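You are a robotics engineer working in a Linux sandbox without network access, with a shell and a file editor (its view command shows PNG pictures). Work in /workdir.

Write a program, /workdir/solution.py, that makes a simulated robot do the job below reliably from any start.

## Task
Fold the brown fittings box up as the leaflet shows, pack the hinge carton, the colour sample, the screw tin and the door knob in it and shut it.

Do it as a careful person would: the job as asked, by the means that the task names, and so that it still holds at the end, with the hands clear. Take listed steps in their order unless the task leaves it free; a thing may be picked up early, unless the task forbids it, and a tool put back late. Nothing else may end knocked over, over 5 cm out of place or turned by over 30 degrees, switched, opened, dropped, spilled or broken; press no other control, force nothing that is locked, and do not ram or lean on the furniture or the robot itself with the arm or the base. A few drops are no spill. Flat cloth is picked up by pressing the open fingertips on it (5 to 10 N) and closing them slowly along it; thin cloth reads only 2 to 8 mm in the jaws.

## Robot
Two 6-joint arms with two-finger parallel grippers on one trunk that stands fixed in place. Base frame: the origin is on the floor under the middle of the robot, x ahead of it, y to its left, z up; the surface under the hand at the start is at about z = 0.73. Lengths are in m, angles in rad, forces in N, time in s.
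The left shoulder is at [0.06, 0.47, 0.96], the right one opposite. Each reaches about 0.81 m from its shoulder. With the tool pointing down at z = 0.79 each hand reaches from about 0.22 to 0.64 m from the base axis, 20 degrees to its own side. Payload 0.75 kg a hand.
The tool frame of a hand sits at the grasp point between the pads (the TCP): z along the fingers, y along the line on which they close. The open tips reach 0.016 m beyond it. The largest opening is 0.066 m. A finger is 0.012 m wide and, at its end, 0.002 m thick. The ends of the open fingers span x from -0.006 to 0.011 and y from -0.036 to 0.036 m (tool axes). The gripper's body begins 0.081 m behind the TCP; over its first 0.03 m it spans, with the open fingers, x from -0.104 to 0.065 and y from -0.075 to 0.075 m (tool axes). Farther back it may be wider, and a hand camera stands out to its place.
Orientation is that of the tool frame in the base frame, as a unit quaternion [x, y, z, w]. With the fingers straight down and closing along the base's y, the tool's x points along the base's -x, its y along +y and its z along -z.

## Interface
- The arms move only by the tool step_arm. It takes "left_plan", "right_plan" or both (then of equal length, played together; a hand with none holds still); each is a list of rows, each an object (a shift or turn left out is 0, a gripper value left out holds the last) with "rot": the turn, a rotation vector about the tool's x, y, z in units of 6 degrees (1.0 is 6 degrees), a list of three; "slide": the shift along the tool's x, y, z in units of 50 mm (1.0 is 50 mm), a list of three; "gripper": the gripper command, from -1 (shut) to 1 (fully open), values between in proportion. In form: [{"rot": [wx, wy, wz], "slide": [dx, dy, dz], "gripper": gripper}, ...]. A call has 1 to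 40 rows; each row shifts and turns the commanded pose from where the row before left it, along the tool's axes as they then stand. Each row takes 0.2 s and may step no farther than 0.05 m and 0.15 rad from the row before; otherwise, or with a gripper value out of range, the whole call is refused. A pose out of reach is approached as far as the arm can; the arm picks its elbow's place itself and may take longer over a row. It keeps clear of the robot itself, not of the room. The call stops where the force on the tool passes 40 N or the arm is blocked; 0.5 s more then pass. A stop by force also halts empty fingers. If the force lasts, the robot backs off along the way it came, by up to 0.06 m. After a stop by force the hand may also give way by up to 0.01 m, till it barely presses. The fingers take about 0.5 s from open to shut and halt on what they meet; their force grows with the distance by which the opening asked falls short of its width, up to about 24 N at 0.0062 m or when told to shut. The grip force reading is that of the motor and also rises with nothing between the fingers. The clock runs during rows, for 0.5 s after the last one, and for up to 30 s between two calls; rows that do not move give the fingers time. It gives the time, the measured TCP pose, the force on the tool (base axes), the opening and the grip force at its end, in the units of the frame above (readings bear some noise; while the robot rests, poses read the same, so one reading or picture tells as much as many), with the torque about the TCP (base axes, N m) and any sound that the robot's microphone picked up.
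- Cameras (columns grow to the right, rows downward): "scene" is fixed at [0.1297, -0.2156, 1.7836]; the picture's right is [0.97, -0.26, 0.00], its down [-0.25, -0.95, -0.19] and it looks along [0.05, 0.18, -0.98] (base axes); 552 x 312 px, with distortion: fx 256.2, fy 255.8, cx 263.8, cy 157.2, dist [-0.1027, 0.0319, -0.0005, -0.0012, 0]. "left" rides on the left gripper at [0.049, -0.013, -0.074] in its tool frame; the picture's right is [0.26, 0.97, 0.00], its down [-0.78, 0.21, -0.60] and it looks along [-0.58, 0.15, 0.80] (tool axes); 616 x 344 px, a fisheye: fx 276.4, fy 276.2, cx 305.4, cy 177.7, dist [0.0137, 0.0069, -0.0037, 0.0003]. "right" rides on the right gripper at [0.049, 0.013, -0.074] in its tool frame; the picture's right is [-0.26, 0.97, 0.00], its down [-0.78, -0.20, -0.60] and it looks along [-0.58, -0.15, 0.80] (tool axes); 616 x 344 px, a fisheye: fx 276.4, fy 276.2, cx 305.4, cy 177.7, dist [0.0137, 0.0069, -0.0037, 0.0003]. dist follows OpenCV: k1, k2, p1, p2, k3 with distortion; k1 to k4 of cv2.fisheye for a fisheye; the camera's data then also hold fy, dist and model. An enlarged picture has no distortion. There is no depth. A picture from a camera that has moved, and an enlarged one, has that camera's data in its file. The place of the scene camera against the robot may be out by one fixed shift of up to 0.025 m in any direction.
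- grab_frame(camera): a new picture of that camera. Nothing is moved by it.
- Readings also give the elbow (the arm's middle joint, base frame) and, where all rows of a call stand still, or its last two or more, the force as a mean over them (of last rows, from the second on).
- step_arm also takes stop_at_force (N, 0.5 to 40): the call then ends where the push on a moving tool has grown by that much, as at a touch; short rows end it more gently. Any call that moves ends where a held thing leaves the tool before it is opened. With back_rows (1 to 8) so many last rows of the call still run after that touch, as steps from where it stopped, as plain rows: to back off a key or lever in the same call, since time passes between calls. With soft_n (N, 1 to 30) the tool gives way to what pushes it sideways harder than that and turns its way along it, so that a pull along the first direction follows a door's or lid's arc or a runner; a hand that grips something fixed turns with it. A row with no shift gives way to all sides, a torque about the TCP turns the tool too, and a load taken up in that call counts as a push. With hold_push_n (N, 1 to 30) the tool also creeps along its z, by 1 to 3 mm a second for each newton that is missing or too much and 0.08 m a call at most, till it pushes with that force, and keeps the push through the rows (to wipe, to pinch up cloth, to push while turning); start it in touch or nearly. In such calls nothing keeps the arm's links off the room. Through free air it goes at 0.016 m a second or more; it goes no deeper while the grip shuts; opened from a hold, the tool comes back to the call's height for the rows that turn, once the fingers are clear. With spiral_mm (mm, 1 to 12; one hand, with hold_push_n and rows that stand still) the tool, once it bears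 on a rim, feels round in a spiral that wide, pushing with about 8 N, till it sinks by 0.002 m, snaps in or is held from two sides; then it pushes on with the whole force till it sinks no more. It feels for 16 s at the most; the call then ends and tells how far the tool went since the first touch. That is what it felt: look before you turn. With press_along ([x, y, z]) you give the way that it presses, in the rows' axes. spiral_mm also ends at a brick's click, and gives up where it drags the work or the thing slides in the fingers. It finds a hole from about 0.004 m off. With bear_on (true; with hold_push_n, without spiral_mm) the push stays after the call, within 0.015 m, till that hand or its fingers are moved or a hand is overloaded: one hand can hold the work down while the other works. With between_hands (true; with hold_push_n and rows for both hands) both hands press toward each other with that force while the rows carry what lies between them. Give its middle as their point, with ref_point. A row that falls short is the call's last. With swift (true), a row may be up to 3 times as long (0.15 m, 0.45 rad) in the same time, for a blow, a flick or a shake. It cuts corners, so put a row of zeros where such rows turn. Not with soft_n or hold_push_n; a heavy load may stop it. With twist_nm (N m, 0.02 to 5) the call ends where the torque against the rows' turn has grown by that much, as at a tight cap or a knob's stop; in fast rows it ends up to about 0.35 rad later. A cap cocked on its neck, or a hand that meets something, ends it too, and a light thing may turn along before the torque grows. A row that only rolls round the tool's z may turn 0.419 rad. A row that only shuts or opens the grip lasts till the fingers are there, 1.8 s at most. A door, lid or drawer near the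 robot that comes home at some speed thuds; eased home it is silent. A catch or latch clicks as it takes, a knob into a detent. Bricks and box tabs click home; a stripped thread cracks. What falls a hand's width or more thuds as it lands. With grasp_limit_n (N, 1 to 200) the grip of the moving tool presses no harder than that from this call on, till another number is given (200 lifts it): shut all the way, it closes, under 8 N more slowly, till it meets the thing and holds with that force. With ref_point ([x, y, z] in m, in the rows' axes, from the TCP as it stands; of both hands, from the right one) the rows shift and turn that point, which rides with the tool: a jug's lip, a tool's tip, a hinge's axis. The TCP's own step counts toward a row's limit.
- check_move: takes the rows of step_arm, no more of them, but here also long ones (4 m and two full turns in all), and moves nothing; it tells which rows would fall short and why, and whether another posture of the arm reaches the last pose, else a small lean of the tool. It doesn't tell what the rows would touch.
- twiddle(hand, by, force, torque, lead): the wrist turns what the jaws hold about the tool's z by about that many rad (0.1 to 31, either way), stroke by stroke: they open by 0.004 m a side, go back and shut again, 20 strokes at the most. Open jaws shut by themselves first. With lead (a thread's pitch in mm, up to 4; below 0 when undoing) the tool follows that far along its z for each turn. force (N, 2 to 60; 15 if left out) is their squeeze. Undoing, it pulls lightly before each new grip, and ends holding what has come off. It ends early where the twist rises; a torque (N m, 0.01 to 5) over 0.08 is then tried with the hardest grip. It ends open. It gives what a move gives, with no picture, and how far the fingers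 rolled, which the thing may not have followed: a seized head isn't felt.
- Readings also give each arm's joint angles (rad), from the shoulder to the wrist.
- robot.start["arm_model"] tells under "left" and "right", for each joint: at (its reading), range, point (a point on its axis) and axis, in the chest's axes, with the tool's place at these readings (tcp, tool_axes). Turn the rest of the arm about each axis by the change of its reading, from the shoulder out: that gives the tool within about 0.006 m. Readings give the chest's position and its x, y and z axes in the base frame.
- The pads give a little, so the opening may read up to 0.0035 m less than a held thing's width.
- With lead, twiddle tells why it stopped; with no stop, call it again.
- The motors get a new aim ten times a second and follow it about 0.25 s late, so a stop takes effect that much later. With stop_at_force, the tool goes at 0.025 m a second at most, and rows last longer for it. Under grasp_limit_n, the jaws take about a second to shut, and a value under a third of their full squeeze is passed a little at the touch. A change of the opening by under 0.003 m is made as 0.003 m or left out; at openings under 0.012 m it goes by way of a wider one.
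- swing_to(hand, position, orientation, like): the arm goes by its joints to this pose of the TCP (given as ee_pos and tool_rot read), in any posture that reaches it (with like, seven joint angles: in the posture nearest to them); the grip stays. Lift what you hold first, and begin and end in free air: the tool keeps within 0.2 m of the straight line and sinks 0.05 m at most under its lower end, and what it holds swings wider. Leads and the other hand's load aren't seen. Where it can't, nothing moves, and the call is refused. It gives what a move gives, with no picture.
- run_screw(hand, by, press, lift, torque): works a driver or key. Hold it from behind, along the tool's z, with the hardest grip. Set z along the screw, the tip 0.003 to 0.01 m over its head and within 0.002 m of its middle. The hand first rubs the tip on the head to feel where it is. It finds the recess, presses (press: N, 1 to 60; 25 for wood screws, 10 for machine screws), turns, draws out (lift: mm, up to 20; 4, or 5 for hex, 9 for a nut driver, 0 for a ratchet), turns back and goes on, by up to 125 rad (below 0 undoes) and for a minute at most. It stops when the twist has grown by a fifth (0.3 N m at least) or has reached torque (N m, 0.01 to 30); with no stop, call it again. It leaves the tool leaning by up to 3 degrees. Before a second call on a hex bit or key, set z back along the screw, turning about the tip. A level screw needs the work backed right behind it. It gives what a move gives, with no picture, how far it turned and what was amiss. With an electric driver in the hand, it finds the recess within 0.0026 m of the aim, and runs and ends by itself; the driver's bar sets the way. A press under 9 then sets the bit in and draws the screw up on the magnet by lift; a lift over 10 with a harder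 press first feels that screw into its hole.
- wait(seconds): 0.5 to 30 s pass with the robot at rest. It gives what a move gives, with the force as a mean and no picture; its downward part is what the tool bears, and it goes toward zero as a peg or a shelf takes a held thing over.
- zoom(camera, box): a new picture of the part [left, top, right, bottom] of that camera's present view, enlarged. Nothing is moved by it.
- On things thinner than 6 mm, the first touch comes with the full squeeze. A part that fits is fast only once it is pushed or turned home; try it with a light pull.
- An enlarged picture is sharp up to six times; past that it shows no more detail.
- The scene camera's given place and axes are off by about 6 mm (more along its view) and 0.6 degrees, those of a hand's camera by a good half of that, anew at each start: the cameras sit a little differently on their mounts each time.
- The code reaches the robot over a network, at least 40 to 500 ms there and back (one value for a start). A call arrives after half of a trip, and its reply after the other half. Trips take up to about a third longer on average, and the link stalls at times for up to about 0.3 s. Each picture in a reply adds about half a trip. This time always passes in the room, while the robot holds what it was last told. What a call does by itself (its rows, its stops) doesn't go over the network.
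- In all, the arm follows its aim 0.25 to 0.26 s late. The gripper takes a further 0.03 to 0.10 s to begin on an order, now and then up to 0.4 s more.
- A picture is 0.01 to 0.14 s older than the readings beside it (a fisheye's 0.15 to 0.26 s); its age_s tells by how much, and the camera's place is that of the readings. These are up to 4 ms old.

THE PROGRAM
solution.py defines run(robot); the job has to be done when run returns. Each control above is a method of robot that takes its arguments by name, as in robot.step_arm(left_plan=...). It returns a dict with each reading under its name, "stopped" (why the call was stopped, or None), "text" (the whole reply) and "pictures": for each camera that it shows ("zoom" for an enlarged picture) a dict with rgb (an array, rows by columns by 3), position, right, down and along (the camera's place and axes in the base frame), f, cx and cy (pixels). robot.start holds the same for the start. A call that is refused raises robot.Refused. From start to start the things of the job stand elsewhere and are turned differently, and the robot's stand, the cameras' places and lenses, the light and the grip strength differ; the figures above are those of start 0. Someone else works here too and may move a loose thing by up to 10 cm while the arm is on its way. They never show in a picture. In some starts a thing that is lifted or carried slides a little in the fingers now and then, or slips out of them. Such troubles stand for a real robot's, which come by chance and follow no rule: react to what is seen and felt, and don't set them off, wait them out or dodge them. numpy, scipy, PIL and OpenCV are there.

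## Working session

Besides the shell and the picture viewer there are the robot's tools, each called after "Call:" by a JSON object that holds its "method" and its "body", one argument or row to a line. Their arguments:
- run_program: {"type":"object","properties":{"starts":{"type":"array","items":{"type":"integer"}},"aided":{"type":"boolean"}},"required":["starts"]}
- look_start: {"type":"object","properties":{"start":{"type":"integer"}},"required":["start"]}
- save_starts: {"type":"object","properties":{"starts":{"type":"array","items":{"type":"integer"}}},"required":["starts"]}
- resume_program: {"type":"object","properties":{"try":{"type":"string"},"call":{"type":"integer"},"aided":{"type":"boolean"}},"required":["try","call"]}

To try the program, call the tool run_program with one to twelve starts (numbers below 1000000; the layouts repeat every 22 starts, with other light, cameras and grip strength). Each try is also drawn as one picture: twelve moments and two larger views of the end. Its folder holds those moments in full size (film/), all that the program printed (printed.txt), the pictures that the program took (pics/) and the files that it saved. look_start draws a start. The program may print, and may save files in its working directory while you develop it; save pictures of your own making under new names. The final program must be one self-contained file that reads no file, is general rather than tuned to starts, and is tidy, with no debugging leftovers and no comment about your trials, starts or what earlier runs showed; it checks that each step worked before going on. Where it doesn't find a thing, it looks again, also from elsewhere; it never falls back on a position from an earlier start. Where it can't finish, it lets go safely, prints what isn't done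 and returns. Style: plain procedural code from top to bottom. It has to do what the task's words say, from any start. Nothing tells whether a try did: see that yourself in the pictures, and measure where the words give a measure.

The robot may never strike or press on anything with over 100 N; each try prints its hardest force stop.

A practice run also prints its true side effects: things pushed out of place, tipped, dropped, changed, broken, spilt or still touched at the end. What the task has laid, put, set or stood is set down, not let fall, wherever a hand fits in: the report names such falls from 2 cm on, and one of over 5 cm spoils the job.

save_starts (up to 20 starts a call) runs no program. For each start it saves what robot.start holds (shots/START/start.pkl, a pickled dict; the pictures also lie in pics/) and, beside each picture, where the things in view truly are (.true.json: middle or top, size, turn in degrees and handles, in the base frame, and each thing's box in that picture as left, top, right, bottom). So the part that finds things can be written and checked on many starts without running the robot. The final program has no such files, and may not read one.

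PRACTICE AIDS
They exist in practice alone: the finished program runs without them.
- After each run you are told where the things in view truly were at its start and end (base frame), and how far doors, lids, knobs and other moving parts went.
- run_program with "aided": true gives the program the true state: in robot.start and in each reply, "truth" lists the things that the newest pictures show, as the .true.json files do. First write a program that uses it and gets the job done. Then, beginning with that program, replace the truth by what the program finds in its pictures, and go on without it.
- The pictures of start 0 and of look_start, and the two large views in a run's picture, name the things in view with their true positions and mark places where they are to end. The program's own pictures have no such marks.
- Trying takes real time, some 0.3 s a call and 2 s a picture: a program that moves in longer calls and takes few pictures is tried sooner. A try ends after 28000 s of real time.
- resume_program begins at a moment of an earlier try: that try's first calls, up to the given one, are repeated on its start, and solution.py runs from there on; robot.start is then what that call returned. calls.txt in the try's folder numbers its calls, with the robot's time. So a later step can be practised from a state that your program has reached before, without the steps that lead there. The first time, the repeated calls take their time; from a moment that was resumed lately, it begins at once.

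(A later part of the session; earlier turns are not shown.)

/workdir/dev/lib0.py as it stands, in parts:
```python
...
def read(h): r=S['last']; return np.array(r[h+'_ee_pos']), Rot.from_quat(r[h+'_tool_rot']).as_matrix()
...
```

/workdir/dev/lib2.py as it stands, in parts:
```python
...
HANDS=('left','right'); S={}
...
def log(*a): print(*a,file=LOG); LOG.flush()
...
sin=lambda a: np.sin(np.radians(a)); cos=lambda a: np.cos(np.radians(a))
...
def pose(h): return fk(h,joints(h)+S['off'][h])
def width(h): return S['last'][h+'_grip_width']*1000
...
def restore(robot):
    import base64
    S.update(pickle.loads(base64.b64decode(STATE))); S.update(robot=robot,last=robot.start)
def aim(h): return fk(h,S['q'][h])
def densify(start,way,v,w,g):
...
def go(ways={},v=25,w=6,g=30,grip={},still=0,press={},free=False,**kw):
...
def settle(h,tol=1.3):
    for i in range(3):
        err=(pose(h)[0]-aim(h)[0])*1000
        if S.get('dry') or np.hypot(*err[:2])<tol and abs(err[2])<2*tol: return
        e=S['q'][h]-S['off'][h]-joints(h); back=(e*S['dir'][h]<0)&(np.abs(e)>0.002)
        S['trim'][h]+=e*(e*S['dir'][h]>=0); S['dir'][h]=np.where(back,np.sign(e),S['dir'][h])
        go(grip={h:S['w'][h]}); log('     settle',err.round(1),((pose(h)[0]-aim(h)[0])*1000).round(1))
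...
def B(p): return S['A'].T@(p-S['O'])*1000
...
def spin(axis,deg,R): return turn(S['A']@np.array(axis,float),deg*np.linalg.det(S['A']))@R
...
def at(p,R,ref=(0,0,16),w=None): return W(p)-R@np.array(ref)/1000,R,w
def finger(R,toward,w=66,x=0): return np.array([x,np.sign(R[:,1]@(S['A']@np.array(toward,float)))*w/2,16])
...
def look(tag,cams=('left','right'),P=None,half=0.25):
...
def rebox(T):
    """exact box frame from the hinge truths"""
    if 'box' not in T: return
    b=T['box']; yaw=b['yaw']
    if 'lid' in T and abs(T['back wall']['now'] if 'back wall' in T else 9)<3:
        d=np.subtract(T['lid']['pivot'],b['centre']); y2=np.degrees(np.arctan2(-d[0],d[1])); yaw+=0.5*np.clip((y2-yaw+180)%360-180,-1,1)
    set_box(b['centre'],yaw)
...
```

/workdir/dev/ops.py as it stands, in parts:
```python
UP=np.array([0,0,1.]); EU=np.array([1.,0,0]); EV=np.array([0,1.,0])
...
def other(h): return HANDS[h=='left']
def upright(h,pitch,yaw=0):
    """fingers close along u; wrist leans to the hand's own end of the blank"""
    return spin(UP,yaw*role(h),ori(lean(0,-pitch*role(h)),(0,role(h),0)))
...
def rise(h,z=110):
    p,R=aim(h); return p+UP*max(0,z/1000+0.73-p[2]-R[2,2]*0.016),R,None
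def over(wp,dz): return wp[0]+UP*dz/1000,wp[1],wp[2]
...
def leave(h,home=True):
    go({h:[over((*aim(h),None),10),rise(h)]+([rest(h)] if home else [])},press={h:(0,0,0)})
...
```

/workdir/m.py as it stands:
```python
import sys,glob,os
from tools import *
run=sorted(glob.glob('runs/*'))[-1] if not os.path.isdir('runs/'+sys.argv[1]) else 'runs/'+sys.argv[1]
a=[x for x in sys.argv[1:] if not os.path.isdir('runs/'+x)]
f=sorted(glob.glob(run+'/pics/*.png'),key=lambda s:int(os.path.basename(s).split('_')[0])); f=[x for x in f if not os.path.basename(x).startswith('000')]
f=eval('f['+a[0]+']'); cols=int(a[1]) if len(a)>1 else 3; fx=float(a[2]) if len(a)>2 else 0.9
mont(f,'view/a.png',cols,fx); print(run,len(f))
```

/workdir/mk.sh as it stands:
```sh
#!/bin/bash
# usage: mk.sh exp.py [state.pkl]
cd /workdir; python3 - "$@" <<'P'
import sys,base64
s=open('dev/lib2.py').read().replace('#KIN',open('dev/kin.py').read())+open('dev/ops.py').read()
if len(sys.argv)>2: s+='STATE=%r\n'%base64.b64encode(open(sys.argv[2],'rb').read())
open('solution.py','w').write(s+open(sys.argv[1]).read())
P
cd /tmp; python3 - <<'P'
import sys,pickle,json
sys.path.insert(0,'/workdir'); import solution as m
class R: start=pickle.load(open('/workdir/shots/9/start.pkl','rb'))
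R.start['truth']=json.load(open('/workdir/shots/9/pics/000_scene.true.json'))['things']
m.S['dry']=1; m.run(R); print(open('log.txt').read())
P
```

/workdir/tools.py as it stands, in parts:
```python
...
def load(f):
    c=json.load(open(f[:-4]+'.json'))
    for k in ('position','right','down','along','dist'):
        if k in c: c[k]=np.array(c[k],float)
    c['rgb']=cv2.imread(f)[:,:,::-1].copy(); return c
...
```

View /workdir/view/leaf.png

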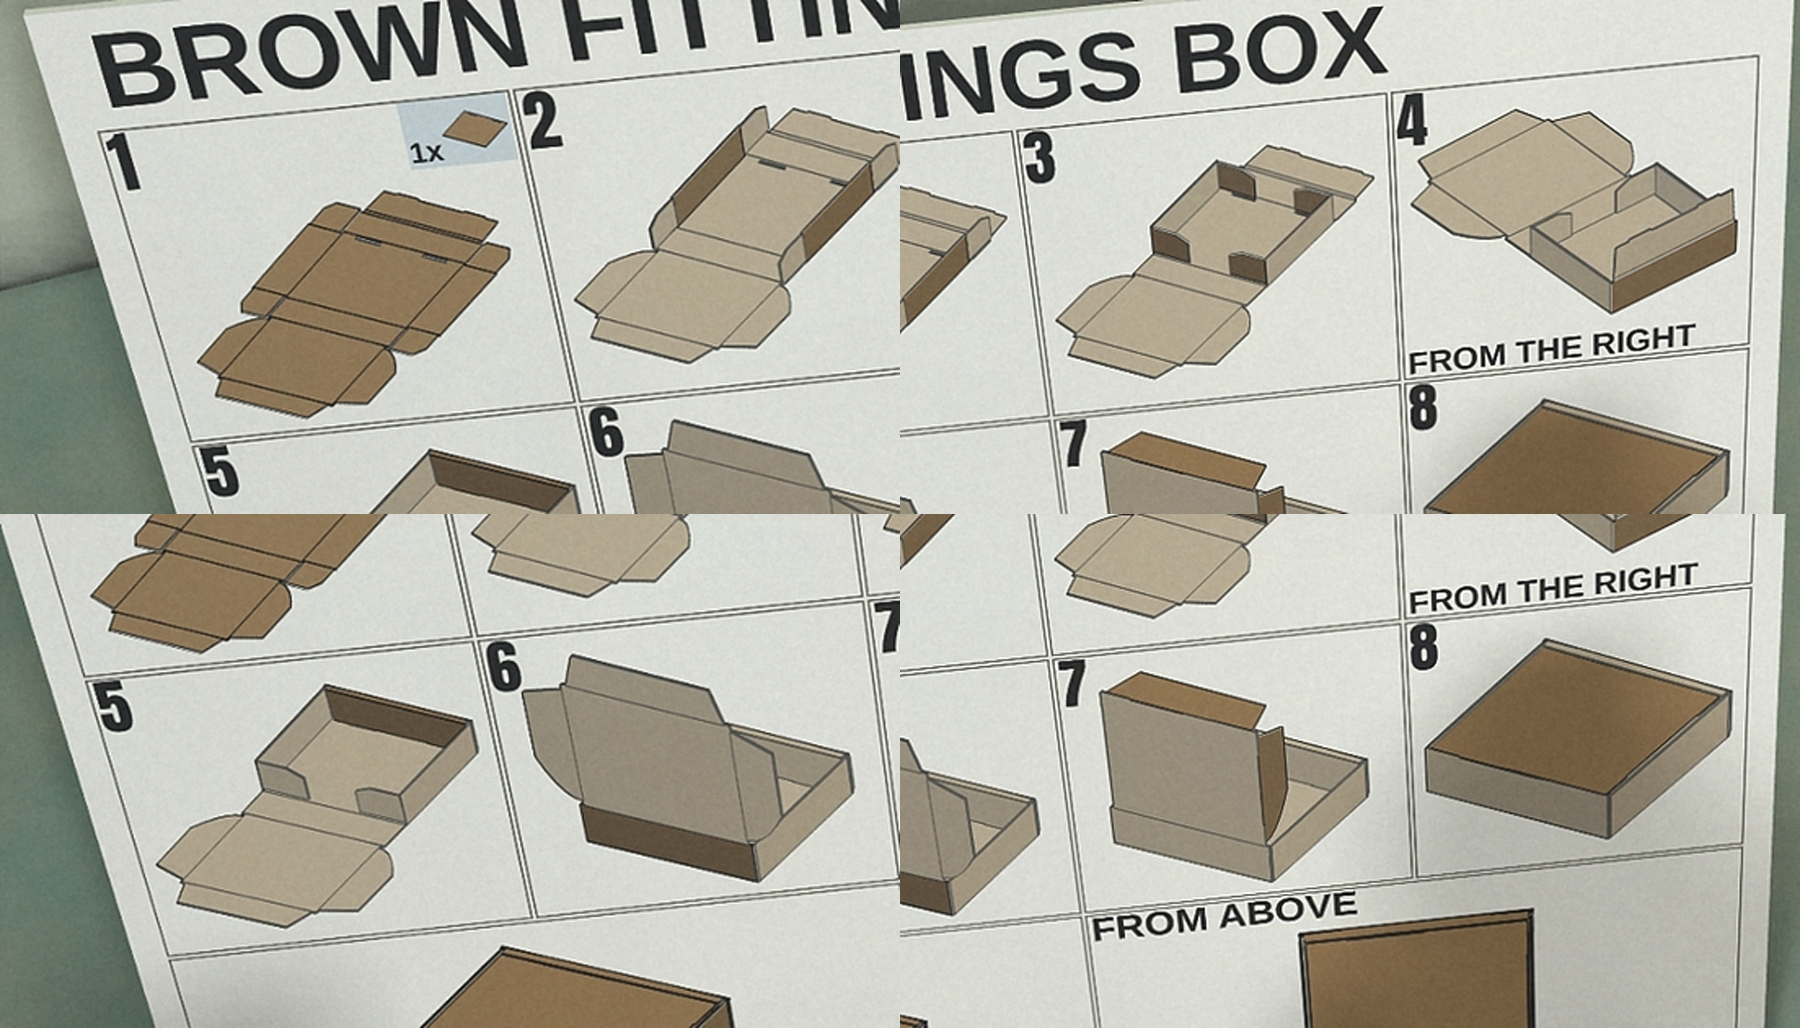

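```bash
cd /workdir; cat runs/023_start9/log.txt | cut -c1-170; ls runs/023_start9/pics | grep png | tr '\n' ' '; python3 m.py 023_start9 "1:10" 3 1.0; cat runs/023_start9/printed.txt | head -20
```

```text
dragged l tip [10.1 69.9  2.7] err [10.1  9.9  0.1] rot [ 0.4 -0.3  1. ] F [ 6. -2.  4.] w 0.0
dragged r tip [   2.6 -219.     2.9] err [ 2.6 -4.   0.3] rot [-0.1 -0.3 -0.1] F [6. 4. 4.] w 0.0
eased l tip [-1.3 60.   3.5] err [-1.3 -0.   0.9] rot [ 0.  -0.2 -0.4] F [ 3. -2. -3.] w 0.0
eased r tip [  -0.8 -216.3    3.8] err [-0.8 -1.3  1.2] rot [-0.1 -0.1  0.3] F [ 2.  2. -4.] w 0.0
#8 dragged box [0.397, 0.044, 0.732] -179.0 0 
dragged l tip [ 8.  66.6  3. ] err [8.  6.6 0.4] rot [ 0.1 -0.6  0.8] F [ 7. -4.  4.] w 0.0
dragged r tip [   3.2 -215.1    3.4] err [ 3.2 -0.1  0.8] rot [ 0.1 -0.4 -0.2] F [6. 5. 4.] w 0.0
eased l tip [-1.1 60.6  3.7] err [-1.1  0.6  1.1] rot [ 0.3 -0.3 -0.2] F [ 0. -1. -3.] w 0.0
eased r tip [   0.6 -215.1    3. ] err [ 0.6 -0.1  0.4] rot [-0.2 -0.2  0.1] F [ 2.  1. -3.] w 0.0
#16 dragged box [0.387, 0.04, 0.732] -180.0 0 
MARK drag call 16
     bear 18 21 -11.9
down l tip [80.9 56.3  2.7] err [-0.1  1.3 -0.2] rot [0.1 0.1 0. ] F [-7.  7. 21.] w 65.9
shut l tip [82.5 56.3  3.3] err [1.4 1.3 0.4] rot [-0.1 -0.4 -0.1] F [ 9. -7. 10.] w 61.3
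roll l tip [81.9 56.4  5.1] err [-1.7  1.4 -3.4] rot [-0.7  0.9  1.3] F [ 0. -3. 16.] w 51.0
#23 roll box [0.388, 0.04, 0.732] -180.0 0 
shut l tip [84.1 56.7  2.9] err [-0.8  1.7 -0.1] rot [0.1 0.1 0.1] F [ 5. -4.  8.] w 50.2
#26 shut box [0.387, 0.042, 0.731] 180.0 0 
roll l tip [83.  57.5  4.4] err [-3.4  0.8 -3.9] rot [-0.6  0.9  1. ] F [-0. -2. 16.] w 40.5
#28 roll box [0.386, 0.043, 0.732] 180.0 0 
shut l tip [84.2 58.   3.6] err [-0.7  1.3  0.6] rot [0.2 0.2 0.3] F [ 5. -4.  6.] w 56.4
#31 shut box [0.385, 0.044, 0.732] 179.0 0 
roll l tip [83.2 57.5  3.9] err [-3.4 -0.4 -4.4] rot [-0.7  1.   1. ] F [-1. -2. 16.] w 46.4
#33 roll box [0.386, 0.044, 0.732] 179.0 0 
shut l tip [86.1 58.7  3.7] err [-1.8  0.7  0.7] rot [ 0.1  0.1 -0.1] F [-3.  2.  6.] w 50.5
#36 shut box [0.384, 0.046, 0.732] 179.0 0 
roll l tip [85.4 60.1  4.4] err [-3.3  1.4 -4.1] rot [-0.4  1.1  0.8] F [ 2. -5. 13.] w 40.2
#38 roll box [0.381, 0.048, 0.732] 179.0 0 
shut l tip [86.2 59.8  2.9] err [-3.5  1.1 -0.1] rot [0.1 0.1 0.1] F [ 5. -3. 10.] w 50.8
#41 shut box [0.381, 0.048, 0.732] 179.0 0 
roll l tip [84.  60.3  4. ] err [-4.2  0.5 -3.8] rot [-0.4  1.1  0.5] F [ 1. -3. 15.] w 42.4
#43 roll box [0.38, 0.049, 0.732] 178.0 0 
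shut l tip [86.4 60.3  3.5] err [-3.3  0.5  0.5] rot [0.1 0.3 0. ] F [ 5. -4.  7.] w 51.0
#46 shut box [0.381, 0.05, 0.732] 178.0 0 
closed l tip [82.7 63.8  3.3] err [-0.2  3.5  0.3] rot [ 0.1 -0.2  0.3] F [ 5. -4.  9.] w 14.0
#48 closed box [0.376, 0.052, 0.732] 179.0 0 
over l tip [84.1 62.7  4.2] err [-3.5  2.3 -3. ] rot [0.6 0.7 0.1] F [-3.  0. 19.] w 5.4
#50 over box [0.376, 0.052, 0.732] 179.0 0 
done l tip [86.7 63.  71.9] err [ 0.2  2.7 -1.3] rot [0.3 0.  0. ] F [ 1.  0. -4.] w 44.8
#53 done box [0.374, 0.052, 0.732] 179.0 0 
MARK far call 53
     settle [-0.6  2.2 -0.8] [-0.1  0.9 -0.6]
     bear 14 27 -14.7
down l tip [-80.2  56.1   2.8] err [ 0.8  1.1 -0.2] rot [ 0.  -0.2  0.4] F [-3.  3. 27.] w 65.6
shut l tip [-80.2  55.1   3.5] err [0.2 0.1 0.6] rot [-0.1 -0.3 -0.1] F [-4.  3. 22.] w 62.6
roll l tip [-83.7  56.7   4.2] err [-0.4  1.7 -4. ] rot [ 0.1 -0.9 -0.9] F [-3. -1. 17.] w 53.2
#61 roll box [0.374, 0.052, 0.732] 179.0 0 fw=0.5 rs=23.8
shut l tip [-84.4  56.7   3.3] err [-0.8  1.7  0.3] rot [ 0.7 -0.4 -1.2] F [-3.  4. 26.] w 52.9
#64 shut box [0.374, 0.052, 0.732] 179.0 0 rs=23.7
roll l tip [-86.2  57.4   4.6] err [ 0.1  0.7 -3.1] rot [-0.1 -1.3 -1. ] F [-2. -0. 18.] w 44.8
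#66 roll box [0.374, 0.052, 0.731] 179.0 0 rs=78.5
shut l tip [-87.7  57.6   3.6] err [3.4 0.9 0.6] rot [-0.  -1.  -1.2] F [-1.  2. 20.] w 44.6
#69 shut box [0.374, 0.052, 0.732] 179.0 0 rs=38.9
closed l tip [-87.5  58.1   3.5] err [-4.3  0.5  0.5] rot [ 0.3 -0.2 -0.7] F [-7.  6. 24.] w 15.9
#71 closed box [0.374, 0.052, 0.731] 179.0 0 rs=75.7
over l tip [-87.4  58.2   4.5] err [ 1.7  0.6 -2.9] rot [-0.  -1.5 -0.4] F [-1. -1. 17.] w 6.7
#73 over box [0.374, 0.053, 0.731] 179.0 0 rs=131.6
done l tip [-88.5  61.6  69.8] err [-1.1  4.  -3.4] rot [ 0.6 -0.1 -0.1] F [-1.  0. -4.] w 45.4
#76 done box [0.372, 0.059, 0.732] 179.0 0 rs=68.5
MARK near call 76
hold r tip [ -0.7 -45.6   7.5] err [-0.7 -0.6  0.3] rot [-0.3 -0.1  0.2] F [-3. -6. 17.] w 0.0
#80 held box [0.373, 0.061, 0.731] 179.0 0 rs=68.5
MARK hold call 80
start l tip [124.7 120.2  29.3] err [-1.7  1.9 -0.7] rot [-0.2 -0.  -0.1] F [ 2. -1.  1.] w 12.2
#82 start box [0.374, 0.061, 0.731] 179.0 0 rs=68.5
swept l tip [68.1 90.4 30.1] err [-1.4  2.1  0.1] rot [ 0.1  0.  -0.3] F [-6.  3.  1.] w 58.1
#84 swept box [0.374, 0.061, 0.731] 179.0 0 rs=68.5
behind l tip [69.4 61.3 30. ] err [-2.6  3.   0. ] rot [ 0.3 -0.1 -0.3] F [-7.  5.  0.] w 55.1
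#86 behind box [0.374, 0.061, 0.731] 179.0 0 rs=68.5
pinched l tip [89.4 58.6 30.3] err [-1.   0.3  0.3] rot [ 0.1  0.  -0.2] F [ 5. -4. -3.] w 0.3
#88 pinched box [0.374, 0.061, 0.731] 179.0 0 rs=68.5
done l tip [56. 61. 98.] err [-2.5  2.7 -2. ] rot [ 0.2 -0.1  0.1] F [ 0.  0. -4.] w 65.9
#90 done box [0.374, 0.062, 0.731] 179.0 0 rs=68.5
MARK ear1 call 90
start l tip [-128.4  119.3   30.3] err [-0.9  1.   0.3] rot [ 0.3 -0.5 -0.3] F [ 1. -2.  2.] w 10.0
#92 start box [0.374, 0.062, 0.731] 179.0 0 rs=68.5
swept l tip [-66.6 105.5  26.5] err [ 3.2 17.2 -3.5] rot [1.3 1.1 3.3] F [-8. 16.  9.] w 57.5
#94 swept box [0.383, 0.057, 0.734] 177.0 2 bw=1.5 fw=-6.6 iw=1.1 lbe=1.5 rbe=-0.5 rfe=20.1 rs=110.7 wt=4.0
behind l tip [-67.7  77.3  27.3] err [ 3.6 19.  -2.7] rot [1.5 1.6 3.8] F [-7. 17.  9.] w 56.4
#96 behind box [0.39, 0.052, 0.733] 178.0 1 bw=1.1 fw=-4.6 iw=1.4 lbe=1.3 rbe=-0.6 rfe=13.1 rs=113.6 wt=2.2
pinched l tip [-84.1  74.3  26.3] err [ 6.4 16.  -3.7] rot [1.3 0.6 1.7] F [-3. 16.  7.] w 0.0
#98 pinched box [0.388, 0.051, 0.731] -180.0 0 iw=1.3 lbe=1.3 rbe=-0.6 rfe=7.3 rs=99.9
done l tip [-59.8  60.2  98.9] err [-1.3  1.9 -1.1] rot [ 0.2 -0.3 -0.1] F [ 0.  0. -3.] w 65.9
#100 done box [0.394, 0.05, 0.731] 177.0 0 iw=1.3 lbe=1.2 rbe=-0.6 rfe=7.0 rs=68.6
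MARK ear2 call 100
000_left.png 000_right.png 000_scene.png 010_right.png 020_right.png 029_right.png 033_right.png 035_right.png 039_right.png 041_right.png 045_right.png 047_right.png 051_right.png 053_right.png 057_right.png 060_right.png 062_right.png 066_right.png 076_right.png 080_right.png 082_right.png 086_right.png 088_right.png 091_right.png 094_right.png 099_right.png 102_left.png 104_left.png 106_left.png 109_left.png 111_left.png 113_left.png 116_left.png 118_left.png 120_left.png 123_left.png runs/023_start9 9
```

View /workdir/view/a.png

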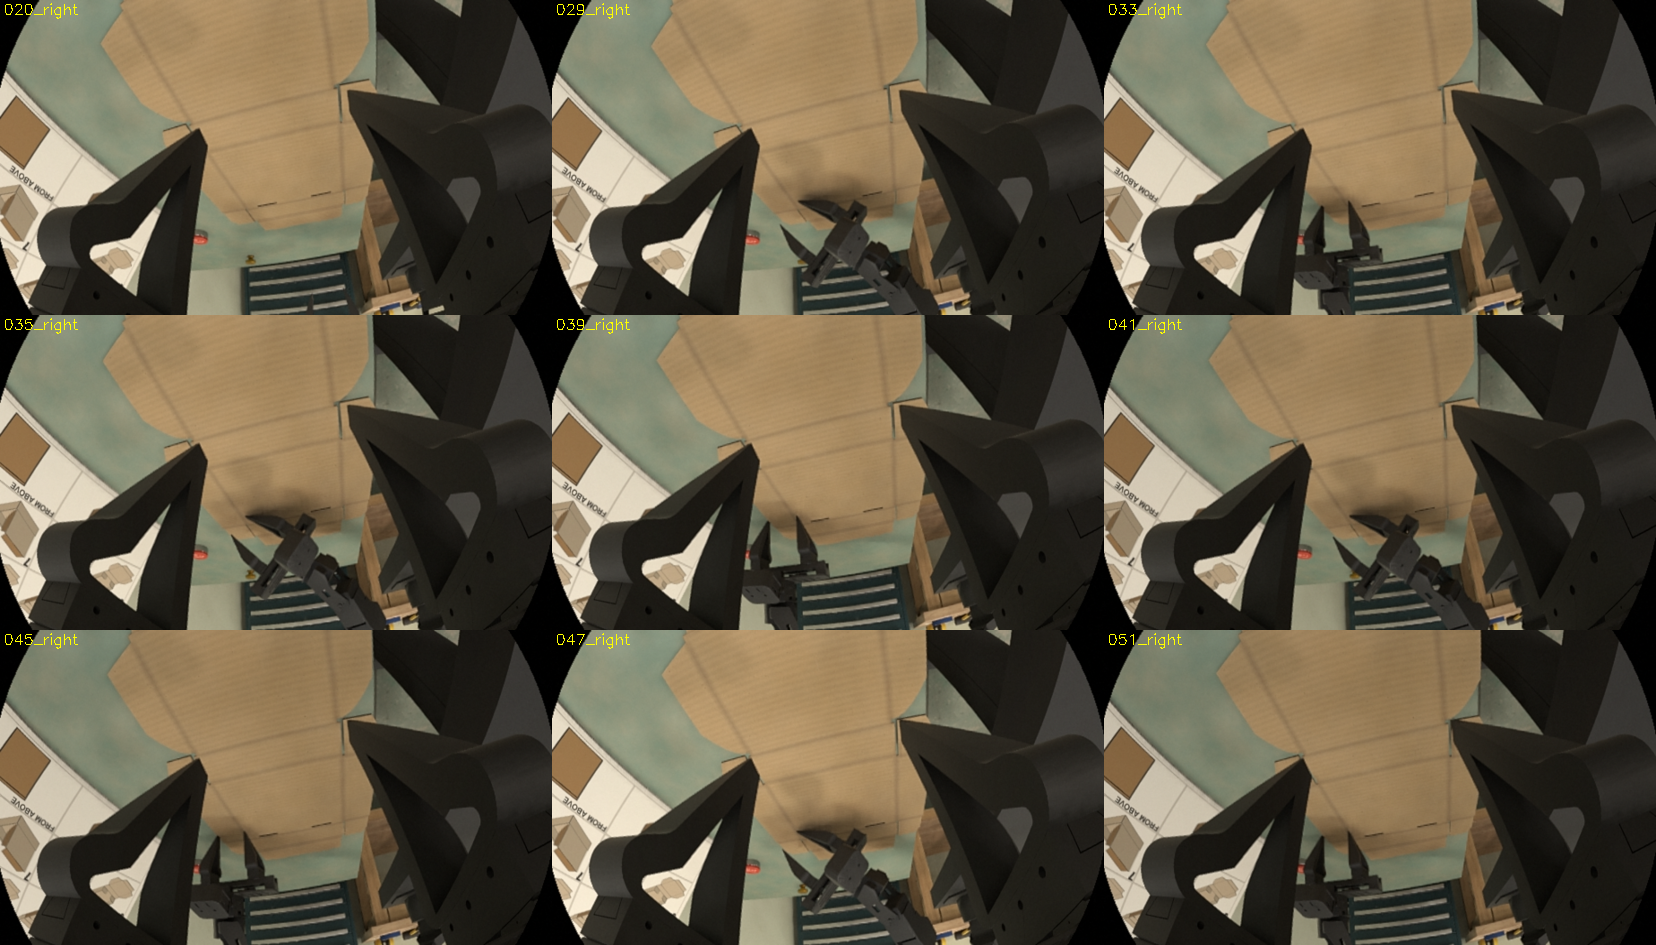

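```bash
cd /workdir; for f in e3 e4 e5; do echo "== $f"; cat dev/$f.py | cut -c1-220; done; for r in 006 007 008 009 010 011 012 013; do echo "== $r"; ls runs/${r}_start9 | tr '\n' ' '; done
```

```text
== e3
def run(robot):
    begin(robot,OFF9); b=things(robot.start)['box']; set_box(b['centre'],b['yaw'])
    F,H='left','right'
    RH=ori(lean(10,40),(0,-1,0)); RF=ori(lean(10,-8),(0,1,0)); f=finger(RF,(-1,0,0))
    go({H:[at((-50,-20,100),RH),at((-50,-20,18),RH)],F:[at((-147,50,100),RF,f),at((-147,50,15),RF,f)]},grip={H:0})
    go({H:[at((-50,-20,9),RH)]},v=0.004); rep('hold',H)
    go({},press={H:(0,0,-15)},still=2); rep('hold',H)
    b=look('held',('left',))['box']; set_box(b['centre'],b['yaw'])
    go({F:[at((-147,50,2.5),RF,f)]},v=0.003); rep('down',F,f)
    go({F:[at((-143,50,3.5),RF,f)]},v=0.002,press={F:(8,0,-3)},still=3); rep('side',F,f)
    arc=lambda a,r=50:(-91.5-r*np.cos(np.radians(a)),50,3.5+r*np.sin(np.radians(a)))
    go({F:[at(arc(a),RF,f) for a in range(4,41,4)]},v=0.004); rep('up',F,f); look('up',('left',))
    go({F:[at(np.add(arc(40),(-30,0,5)),RF,f)]},press={F:(0,0,0)},v=0.005); rep('back',F,f); look('back',('left',))
    S['last']=robot.wait(seconds=10); look('end',('left','right'))
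== e4
def run(robot):
    begin(robot,OFF9); b=things(robot.start)['box']; set_box(b['centre'],b['yaw']); data=[]
    go({},grip={'left':0,'right':0},still=3)
    def chk(h,p,R):
        p0,R0=S['cmd'][h]
        r=robot.check_move(**{h+'_plan':[{'slide':list(R0.T@(p-p0)/0.05),'rot':list(Rot.from_matrix(R0.T@R).as_rotvec()/np.radians(6))}]}); return r['text']
    log(chk('left',*at((-170,200,5),ori(lean(10,-15),(0,1,0)))))
    for name,R in (('x+y',frame((0,0,-1),(0,1,0))),('x-x',frame((0,0,-1),(-1,0,0))),('lean45',frame((1,0,-1),(0,1,0)))):
        for z in (0.746,0.78,0.81,0.84):
            lo,hi=0.1,0.4
            for i in range(7):
                m=(lo+hi)/2
                if 'every row' in chk('left',np.array([m,0.05,z]),R): hi=m
                else: lo=m
            log(name,z,round(hi,3),chk('left',np.array([lo,0.05,z]),R)[:110])
    for h,p,R in (('left',(-60,240,0),ori(lean(0,5),(0,1,0))),('right',(10,-370,0),ori(lean(0,0),(0,-1,0))),('left',(40,230,0),ori(lean(0,-10),(-1,0,0)))):
        p=np.array(p,float)
        go({h:[at(p+[0,0,100],R),at(p+[0,0,15],R)]}); rep('above',h)
        go({h:[at(p+[0,0,8],R)]},v=0.003); rep('above',h)
        for z in (5,3,1,-1,-3):
            go({h:[at(p+[0,0,z],R)]},v=0.003,still=2); rep('z %d'%z,h)
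        for d in ((4,0,-3),(0,0,-3),(-4,0,-3),(0,0,-3),(0,4,-3),(0,0,-3),(0,-4,-3),(0,0,-3),(0,0,-1),(0,0,1),(0,0,3),(0,0,5),(0,0,8)):
            r=go({h:[at(p+d,R)]},v=0.003,still=2); rep(str(d),h)
            data.append((h,ik(h,*S['cmd'][h],joints(h)),joints(h),r))
        go({h:[at(p+[0,0,150],R)]})
    pickle.dump(data,open('stiff.pkl','wb'))
== e5
def run(robot):
    begin(robot,OFF9); b=things(robot.start)['box']; set_box(b['centre'],b['yaw'])
    F,H='left','right'
    RH=ori(lean(10,40),(0,-1,0)); R0=ori(lean(0,-8),(0,1,0)); V=60
    roll=lambda a: turn(S['A'][:,1],a*np.sign(np.linalg.det(S['A'])))@R0
    fi=lambda w: finger(R0,(1,0,0),w)+[0.006,0,0]
    fo=lambda w: finger(R0,(-1,0,0),w)+[0.006,0,0]
    R=roll(-2.3)
    go({H:[at((0,-70,100),RH),at((0,-70,18),RH)],F:[at((-81,V,100),R,fi(0.066)),at((-81,V,15),R,fi(0.066))]},grip={H:0})
    go({H:[at((0,-70,9),RH)],F:[at((-81,V,5),R,fi(0.066))]},v=0.004); rep('hold',H); rep('in',F,fi(0.066))
    go({},press={H:(0,0,-10)},still=2); rep('hold',H)
    go({F:[at((-81,V,3),R,fi(0.066))]},press={F:(0,0,-7)},still=2,v=0.002); rep('in',F,fi(0.066)); rep('out',F,fo(0.066))
    go({F:[at((-81,V,3),R,fi(0.061))]},grip={F:0.054},still=3,grasp_limit_n=14); w=S['last'][F+'_grip_width']; rep('in',F,fi(w)); rep('out',F,fo(w))
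    look('pinch',('left',))
    for a in (40,):
        go({F:[at((-81,V,3),roll(b),fi(w)) for b in range(5,a+1,5)]},w=0.13); w=S['last'][F+'_grip_width']; rep('in %d'%a,F,fi(w)); rep('out',F,fo(w)); look('roll',('left',))
    go({F:[at((-81,V,12),roll(40),fi(w))]},press={F:(0,0,0)},grip={F:0.066},still=3); look('open',('left',))
    go({F:[at((-81,V,80),roll(40),fi(w))]},v=0.01); look('up',('left','right'))
    S['last']=robot.wait(seconds=10); look('end',('left','right'))
== 006
calls.txt film film.png pics printed.txt servo.pkl solution.py == 007
calls.txt film film.png log.txt pics printed.txt solution.py == 008
calls.txt film film.png log.txt pics printed.txt solution.py == 009
calls.txt film film.png log.txt pics printed.txt solution.py stiff.pkl == 010
calls.txt film film.png log.txt pics printed.txt solution.py == 011
calls.txt film film.png log.txt pics printed.txt solution.py == 012
calls.txt film film.png log.txt pics printed.txt solution.py == 013
calls.txt film film.png log.txt pics printed.txt solution.py 
```

```bash
cd /workdir; for r in 007 008 010 011; do echo "== $r"; cut -c1-200 runs/${r}_start9/log.txt | head -16; done; grep -n "press" runs/008_start9/solution.py | tail -5 | cut -c1-200;  grep -n "press" runs/010_start9/solution.py | tail -5| cut -c1-200
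```

```text
== 007
above r tip [ 11.1 -57.5  19.2] err [1.1 2.5 4.2] rot [ 0.4 -0.  -0.4] F [-6.  -5.9  9.6] w 0.0659
above l tip [-159.9   42.5   11.9] err [ 0.1  2.5 -3.1] rot [ 0.6 -0.4 -0.5] F [-0.6  1.4  2.4] w 0.0659
hold 5 r tip [ 15.3 -55.2  19. ] err [ 5.3  4.8 14. ] rot [ 1.4 -0.5 -0.9] F [-7.1 -6.6 17.5] w 0.0656
hold 0 r tip [ 16.8 -54.1  18.7] err [ 6.8  5.9 18.7] rot [ 1.7 -0.8 -1.1] F [-8.  -8.2 21.9] w 0.0656
hold -4 r tip [ 18.6 -52.4  19.1] err [ 8.6  7.6 23.1] rot [ 2.1 -1.  -1.3] F [-8.4 -8.8 23. ] w 0.0656
hold -8 r tip [ 20.6 -50.7  20.1] err [10.6  9.3 28.1] rot [ 2.6 -1.3 -1.5] F [-10.   -9.2  24.5] w 0.0656
hold -12 r tip [ 21.7 -49.6  19. ] err [11.7 10.4 31. ] rot [ 2.8 -1.4 -1.6] F [-10.6  -9.6  26.3] w 0.0656
down 5 l tip [-159.9   42.7    2.9] err [ 0.1  2.7 -2.1] rot [ 0.9 -0.5 -0.8] F [-6.1 11.  10.8] w 0.0659
down 1 l tip [-159.5   42.6    2.4] err [0.5 2.6 1.4] rot [ 0.9 -0.6 -1. ] F [-8.6 14.8 19. ] w 0.0656
down -2 l tip [-159.1   42.     2.3] err [0.9 2.  4.3] rot [ 1.1 -1.  -1.4] F [-11.2  20.3  26. ] w 0.0656
   !! ['stops so far: 1, the hardest at 42 N', 'stopped in row 1 (left hand): the force on the tool passed its limit at 42 N (the readings are from after the stop); the commanded pose is now the measu
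STOPPED stopped in row 1 (left hand): the force on the tool passed its limit at 42 N (the readings are from after the stop); the commanded pose is now the measured one
down -4 l tip [-159.8   42.1    2.9] err [-0.  0.  0.] rot [0. 0. 0.] F [-2.2  2.   7.2] w 0.0659
#14 down box [0.469, 0.09, 0.731] -176.0 0 {}
   !! ['stops so far: 2, the hardest at 50 N', 'stopped in row 4 (left hand): the force on the tool passed its limit at 50 N (the readings are from after the stop); the commanded pose is now the measu
STOPPED stopped in row 4 (left hand): the force on the tool passed its limit at 50 N (the readings are from after the stop); the commanded pose is now the measured one
== 008
above l tip [-170.8  201.3   36.7] err [-0.8  1.3 21.7] rot [ 0.1 -0.2  0.1] F [-0.1  0.7  2. ] w 0.0
above l tip [-170.5  201.4   35.1] err [-0.5  1.4 27.1] rot [ 0.1 -0.2  0.3] F [0.5 0.8 2.9] w 0.0
z 5 l tip [-170.2  199.8   33. ] err [-0.2 -0.2 28. ] rot [-0.3 -0.3 -0.1] F [-0.7  0.6  1.3] w 0.0
z 3 l tip [-171.8  201.    29.6] err [-1.8  1.  26.6] rot [-0.   0.3 -0.1] F [-1.6  1.3  2.3] w 0.0
LIMIT left [ 0.7687  0.3217  2.5503  2.3272  0.0556 -3.0591]
== 010
above r tip [-20.7 -70.5  11.1] err [-0.7 -0.5 -3.9] rot [-0.3 -0.  -0.1] F [-1.2 -1.5  2.3] w 0.0
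above l tip [-151.1   52.6   12.7] err [ 0.9  2.6 -2.3] rot [ 0.5 -0.  -0.2] F [ 0.6 -0.7  2.2] w 0.0659
hold r tip [-19.  -68.9   7.1] err [1.  1.1 3.1] rot [ 0.2 -0.2  0.1] F [-4.3 -6.  10. ] w 0.0
hold r tip [-18.5 -68.4   7.6] err [1.5 1.6 3.6] rot [-0.5 -1.2  1.2] F [-5.1 -4.3 29.1] w 0.0
down 5 l tip [-150.4   52.4    3.1] err [ 1.6  2.4 -1.9] rot [ 0.4 -0.2 -0.2] F [ 0.3 -1.2  1.7] w 0.0659
down 1 l tip [-151.7   53.1    1.5] err [0.3 3.1 0.5] rot [ 0.5 -0.1 -0.3] F [-2.2  4.2 11.2] w 0.0659
#6 down box [0.456, 0.076, 0.731] -175.0 0 {}
in -145 l tip [-151.5   53.     1.1] err [-6.5  3.   1.1] rot [ 1.3  0.1 -1.5] F [-10.6  13.1  15.8] w 0.0659
in -140 l tip [-151.8   53.     0.8] err [-11.8   3.    0.8] rot [ 1.5  0.2 -2.4] F [-13.4  14.5  21. ] w 0.0659
in -136 l tip [-151.1   52.8    0.8] err [-15.1   2.8   0.8] rot [ 1.7  0.4 -2.7] F [-15.7  16.6  21.3] w 0.0659
#10 in box [0.456, 0.076, 0.731] -175.0 0 {}
up 6 l tip [-139.5   51.3    2.9] err [-3.2  1.3 -2.4] rot [0.8 0.3 0. ] F [-2.9  1.3 -3.1] w 0.0659
#12 up box [0.457, 0.076, 0.731] -175.0 0 {'rs': 1.0}
up 12 l tip [-132.8   53.3    8.5] err [ 2.7  3.3 -2.2] rot [ 0.6  0.2 -0.1] F [-0.4 -0.1 -4.2] w 0.0659
#14 up box [0.457, 0.076, 0.731] -175.0 0 {'rs': 1.0}
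up 20 l tip [-132.4   52.9   14.9] err [ 1.4  2.9 -2.5] rot [ 0.6  0.1 -0.1] F [-0.5  0.2 -4.3] w 0.0659
== 011
hold r tip [-21.  -69.8   6.9] err [-1.   0.2 -2.1] rot [-0.3  0.1  0.1] F [-5.  -6.4  7.5] w 0.0
hold r tip [-19.9 -69.9   7.4] err [ 0.1  0.1 -1.6] rot [-0.1 -0.1  0.3] F [-3.  -4.2 22.7] w 0.0
#4 held box [0.455, 0.075, 0.731] -175.0 0 {}
down l tip [-145.7   52.     1.2] err [ 1.3  2.  -1.3] rot [ 0.3 -0.1 -0.1] F [-0.1 -1.   7.6] w 0.0659
side l tip [-145.4   52.     1.2] err [ 1.6  2.  -1.3] rot [ 0.4 -0.3 -0.2] F [-4.2 -0.2 11.5] w 0.0659
in 3.0 l tip [-143.1   51.2    1.4] err [-0.1  1.2 -1.6] rot [ 0.6 -0.1 -0.5] F [-7.7  5.7  7.2] w 0.0659
in 3.5 l tip [-141.7   51.9    1.2] err [ 1.3  1.9 -2.3] rot [ 0.7 -0.1 -0.3] F [-6.5  4.7  3.6] w 0.0659
in 4.0 l tip [-141.    52.6    1.1] err [ 2.   2.6 -2.9] rot [ 0.8 -0.1 -0. ] F [-5.2  2.4 -0.7] w 0.0659
in 4.5 l tip [-139.7   53.2    1.5] err [ 3.3  3.2 -3. ] rot [0.8 0.  0.3] F [-4.5 -0.1 -2.9] w 0.0659
in 5.0 l tip [-139.8   53.2    1.5] err [ 3.2  3.2 -3.5] rot [ 0.8 -0.  -0.2] F [-1.6 -3.2 -4. ] w 0.0659
in 6.0 l tip [-139.3   53.5    1.9] err [ 3.7  3.5 -4.1] rot [ 0.8 -0.  -0.2] F [-1.5 -2.1 -4.3] w 0.0659
#13 in box [0.458, 0.075, 0.731] -176.0 0 {'rs': 1.0}
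up 12 l tip [-137.8   54.     5.7] err [ 1.6  4.  -4.9] rot [1.1 0.2 0. ] F [-3.7 -0.5 -5.5] w 0.0659
#15 up box [0.459, 0.076, 0.732] -176.0 0 {'rs': 3.7}
up 20 l tip [-137.6   54.6   11.5] err [-0.   4.6 -6. ] rot [1.2 0.1 0.1] F [-2.4 -1.5 -6.4] w 0.0659
#17 up box [0.459, 0.075, 0.734] -176.0 2 {'bw': 1.9, 'lbe': 1.8, 'rbe': 1.5, 'rs': 5.6}
3:np.set_printoptions(precision=4,suppress=True,linewidth=200)
56:def go(ways,v=0.025,w=0.1,grip={},still=0,press={},**kw):
57:    S.setdefault('press',{}).update(press)
59:    for h in list(grip)+list(press): P.setdefault(h,[aim(h)])
70:                ax,pt,pp,RR=chain(h,q); Fp=S['A']@np.array(S['press'].get(h,(0,0,0)),float)
121:    go({},press={H:(0,0,-15)},still=2); rep('hold',H)
```

```bash
cd /workdir; python3 - <<'P'
import json
t=json.load(open('shots/9/pics/000_scene.true.json'))
for x in t['things']:
    if 'fittings' in x['name'] and any(k in x['name'] for k in ('lid','inner','inside','left front','top')) or x['name']=='brown fittings box': print({k:v for k,v in x.items() if k not in('box','bbox')})
print([k for k in t if k!='things'])
P
sed -n 1,200p dev/vis0.py | cut -c1-240
```

```text
{'name': 'brown fittings box', 'centre': [0.454, 0.073, 0.731], 'size': [0.183, 0.173, 0.003], 'yaw': -175.0, 'tilt': 0, 'foot_top_z': [0.73, 0.733]}
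{'name': 'brown fittings box inside', 'top': [0.455, 0.072, 0.733], 'size': [0.156, 0.136], 'yaw': -175.0}
{'name': 'brown fittings box wall top', 'centre': [0.442, 0.214, 0.731], 'moves': 'turns', 'axis': [1.0, 0.09, 0.0], 'pivot': [0.442, 0.211, 0.731], 'now': -0.0, 'shut_open': [90.0, 0.0]}
{'name': 'brown fittings box inner wall', 'centre': [0.439, 0.242, 0.731], 'handles': [[0.438, 0.259, 0.731]], 'moves': 'turns', 'axis': [1.0, 0.09, 0.0], 'pivot': [0.441, 0.217, 0.731], 'now': -0.0, 'shut_open': [90.0, 0.0]}
{'name': 'brown fittings box right lid wing', 'centre': [0.368, -0.158, 0.731], 'handles': [[0.354, -0.171, 0.731]], 'moves': 'turns', 'axis': [-0.09, 1.0, 0.0], 'pivot': [0.387, -0.153, 0.731], 'now': 0.0, 'shut_open': [90.0, 0.0]}
{'name': 'brown fittings box lid', 'centre': [0.474, -0.145, 0.731], 'moves': 'turns', 'axis': [-1.0, -0.09, 0.0], 'pivot': [0.467, -0.064, 0.731], 'now': 0.0, 'shut_open': [90.0, 0.0]}
{'name': 'brown fittings box lid flap', 'centre': [0.483, -0.247, 0.731], 'handles': [[0.485, -0.261, 0.731]], 'moves': 'turns', 'axis': [-1.0, -0.09, 0.0], 'pivot': [0.481, -0.226, 0.731], 'now': 0.0, 'shut_open': [90.0, 0.0]}
['time_s']
import numpy as np, cv2
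from scipy.spatial.transform import Rotation as Rot
from tools import project
HALF=np.array([(0,-193.5),(34,-193.5),(35,-196.5),(65,-196.5),(66,-193.5),(86,-193.5),(89,-144.4),(89,-138.5),(94.5,-138.5),(94.5,-143.5),(130.5,-143.5),(140.5,-125),(140.5,-83.3),(142.5,-83.3),(142.5,83.3),(140.5,83.3),(140.5,122),(130.5,1
OUT=np.vstack([HALF[:-1],(HALF*[-1,1])[::-1][:-1]])
def samples(step=0.004):
    P,N=[],[]
    for a,b in zip(OUT,np.roll(OUT,-1,0)):
        L=np.linalg.norm(b-a)
        if L<0.012: continue
        n=max(1,int((L-0.006)/step)); d=(b-a)/L
        for t in np.linspace(0.003,L-0.003,n+1): P.append(a+d*t); N.append([d[1],-d[0]])
    return np.c_[np.array(P),np.full(len(P),0.0026)],np.c_[np.array(N),np.zeros(len(P))]
SP,SN=samples()
def chroma(rgb):
    f=cv2.GaussianBlur(rgb.astype(np.float32),(0,0),0.7)
    return (f[...,0]-f[...,1])/(f[...,0]+f[...,1]+10), f.mean(2)
def camR(c):
    R=np.column_stack([c['right'],c['down'],c['along']]); U,_,V=np.linalg.svd(R); return U@V
def with_pose(c,p,R):
    c=dict(c); c['position']=p; c['right'],c['down'],c['along']=R.T; return c
def fit(c,o,Rb,ranges=(30,20,12,8,5,3,3,3),prior=1.0):
    ch,lum=chroma(c['rgb']); H,W=ch.shape
    P=SP@Rb.T+o; N=SN@Rb.T; p0,R0=c['position'].copy(),camR(c); x=np.zeros(6)
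    cam=lambda x: with_pose(c,p0+x[:3],Rot.from_rotvec(x[3:]).as_matrix()@R0)
    dark=np.percentile(lum,75)*0.55
    for rg in ranges:
        cc=cam(x); 
        Pz=P.copy(); Pz[:,2]-=0.0026*(((cc['position']-P)*N).sum(1)>0)
        uv=project(cc,Pz); T=np.cross([0,0,1],N); t=project(cc,Pz+0.001*T)-uv; n=np.c_[t[:,1],-t[:,0]]; n/=np.linalg.norm(n,axis=1)[:,None]
        n*=np.sign(((project(cc,Pz+0.001*N)-uv)*n).sum(1))[:,None]
        s=np.arange(-rg-3,rg+3.01,0.5); Q=(uv[:,None]+s[None,:,None]*n[:,None]).astype(np.float32)
        pr=cv2.remap(ch,Q[...,0],Q[...,1],cv2.INTER_LINEAR); pl=cv2.remap(lum,Q[...,0],Q[...,1],cv2.INTER_LINEAR,borderValue=0)
        g=pr[:,:-8]-pr[:,8:]; ok=(cv2.erode(pl,np.ones((1,13)))[:,4:-4]>dark); g=g*ok; sm=s[4:-4]
        i=np.clip(g.argmax(1),1,len(sm)-2); k=np.arange(len(i)); gm=g[k,i]
        den=g[k,i-1]-2*gm+g[k,i+1]; off=sm[i]+np.clip(0.25*(g[k,i-1]-g[k,i+1])/np.minimum(den,-1e-6),-0.5,0.5)
        good=(gm>0.045)&(((Pz-cc['position'])@cc['along'])>0.02)
        tgt=uv+off[:,None]*n
        for it in range(4):
            f=lambda x:((project(cam(x),Pz[good])-tgt[good])*n[good]).sum(1)
            r=f(x); J=np.column_stack([(f(x+e*1e-5)-r)/1e-5 for e in np.eye(6)])
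            sc=max(0.5,rg/5); w=1/(1+(r/sc)**2)/sc**2
            Pr=np.diag([1/0.02**2]*3+[1/0.08**2]*3)*prior
            A=J.T@(J*w[:,None])+Pr; x=x-np.linalg.solve(A,J.T@(w*r)+Pr@x)
    r=f(x); return cam(x),x,dict(n=int((abs(r)<1).sum()),tot=int(good.sum()),rms=float(np.sqrt(np.mean(np.minimum(r**2,1)))),cov=np.linalg.inv(A),res=r,good=good,tgt=tgt)
def draw(c,o,Rb,fx=1.5):
    im=cv2.resize(c['rgb'][:,:,::-1],None,fx=fx,fy=fx)
    for u,v in project(c,SP@Rb.T+o): cv2.circle(im,(int((u+.5)*fx),int((v+.5)*fx)),1,(0,0,255),-1)
    return im
```

```bash
cd /workdir; python3 - <<'P'
s=open('dev/lib2.py').read()
s=s.replace("""    S.update(pickle.loads(base64.b64decode(STATE))); S.update(robot=robot,last=robot.start)""","""    S.update(pickle.loads(base64.b64decode(STATE))); S.update(robot=robot,last=robot.start)
    if S.get('dry'): go(grip={h:S['w'][h] for h in HANDS})""")
open('dev/lib2.py','w').write(s)
P
cat > dev/e9.py <<'P'
def scan(h,s,v,pitch=8):
    n=np.array([-s,0,0.]); axis=np.cross(UP,n); R0=upright(h,pitch); x=6*np.sign(-R0[2,0]); L=51; d=10.5; w0=66
    tip=np.array([s*91.5,v,0])+n*d+UP*3
    def P(a,w,cmd=None,z=0): return at(tip+UP*z+n*2,spin(axis,a,R0),finger(R0,n,w+4,x),w if cmd is None else cmd)
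    def tz(side):
        p,R=pose(h); return B(p+R@finger(R0,n*side,width(h),x)/1000)[2]
    def Q(a,z=0): return over(P(a,w0),z+max(0,-66*sin(a+2.3)))
    go({h:[rise(h),Q(-7,100),Q(-7,15),Q(-7,6)]},still=1); settle(h); go({h:[Q(-7)]},v=3)
    go({h:[Q(-7)]},press={h:(0,0,-10)},still=2); zo=tz(-1); f1=S['last'][h+'_wrist_force'][2]
    go({h:[Q(-2.3),Q(3)]},w=3,still=2); zi=tz(1); f2=S['last'][h+'_wrist_force'][2]
    r0=np.degrees((zo-zi)/66); log(h,s,'zo %.1f zi %.1f rho %.1f F %.0f %.0f'%(zo,zi,r0,f1,f2))
    for dl in (-1.6,-0.8,0,0.8,1.6):
        go({h:[Q(r0+dl,8)]},press={h:(0,0,0)},grasp_limit_n=10); rebox(look('',(other(h),)))
        go({h:[Q(r0+dl,6)]}); settle(h); go({h:[Q(r0+dl)]},v=3); go({h:[Q(r0+dl)]},press={h:(0,0,-10)},still=2)
        a=(tz(-1)-zo,tz(1)-zi); f=S['last'][h+'_wrist_force'][2]
        go({h:[P(r0+dl,L+d,L+d-7)]},still=3); w=width(h); b=(tz(-1)-zo,tz(1)-zi)
        go({h:[P(9,w,L+d-7)]},w=4,still=1); w2=width(h); T=look('',(other(h),))
        log('   >>',dl,np.round(a,1),'F %.0f'%f,np.round(b,1),'w %.1f %.1f'%(w,w2),[t['now'] for k,t in T.items() if k.endswith('side')])
        go({h:[P(9,66),Q(0,3)]})
    leave(h)
def run(robot):
    restore(robot)
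    scan('left',1,55); scan('left',-1,55); scan('right',1,-55); scan('right',-1,-55)
P
./mk.sh dev/e9.py runs/023_start9/state_drag.pkl | tail -3
```

```text
   >> 0.8 [ 0.8 -0.2] F 0 [ 1.  -0.3] w 54.5 54.5 []
   >> 1.6 [ 1.7 -0.1] F 0 [ 1.8 -0.2] w 54.5 54.5 []
```

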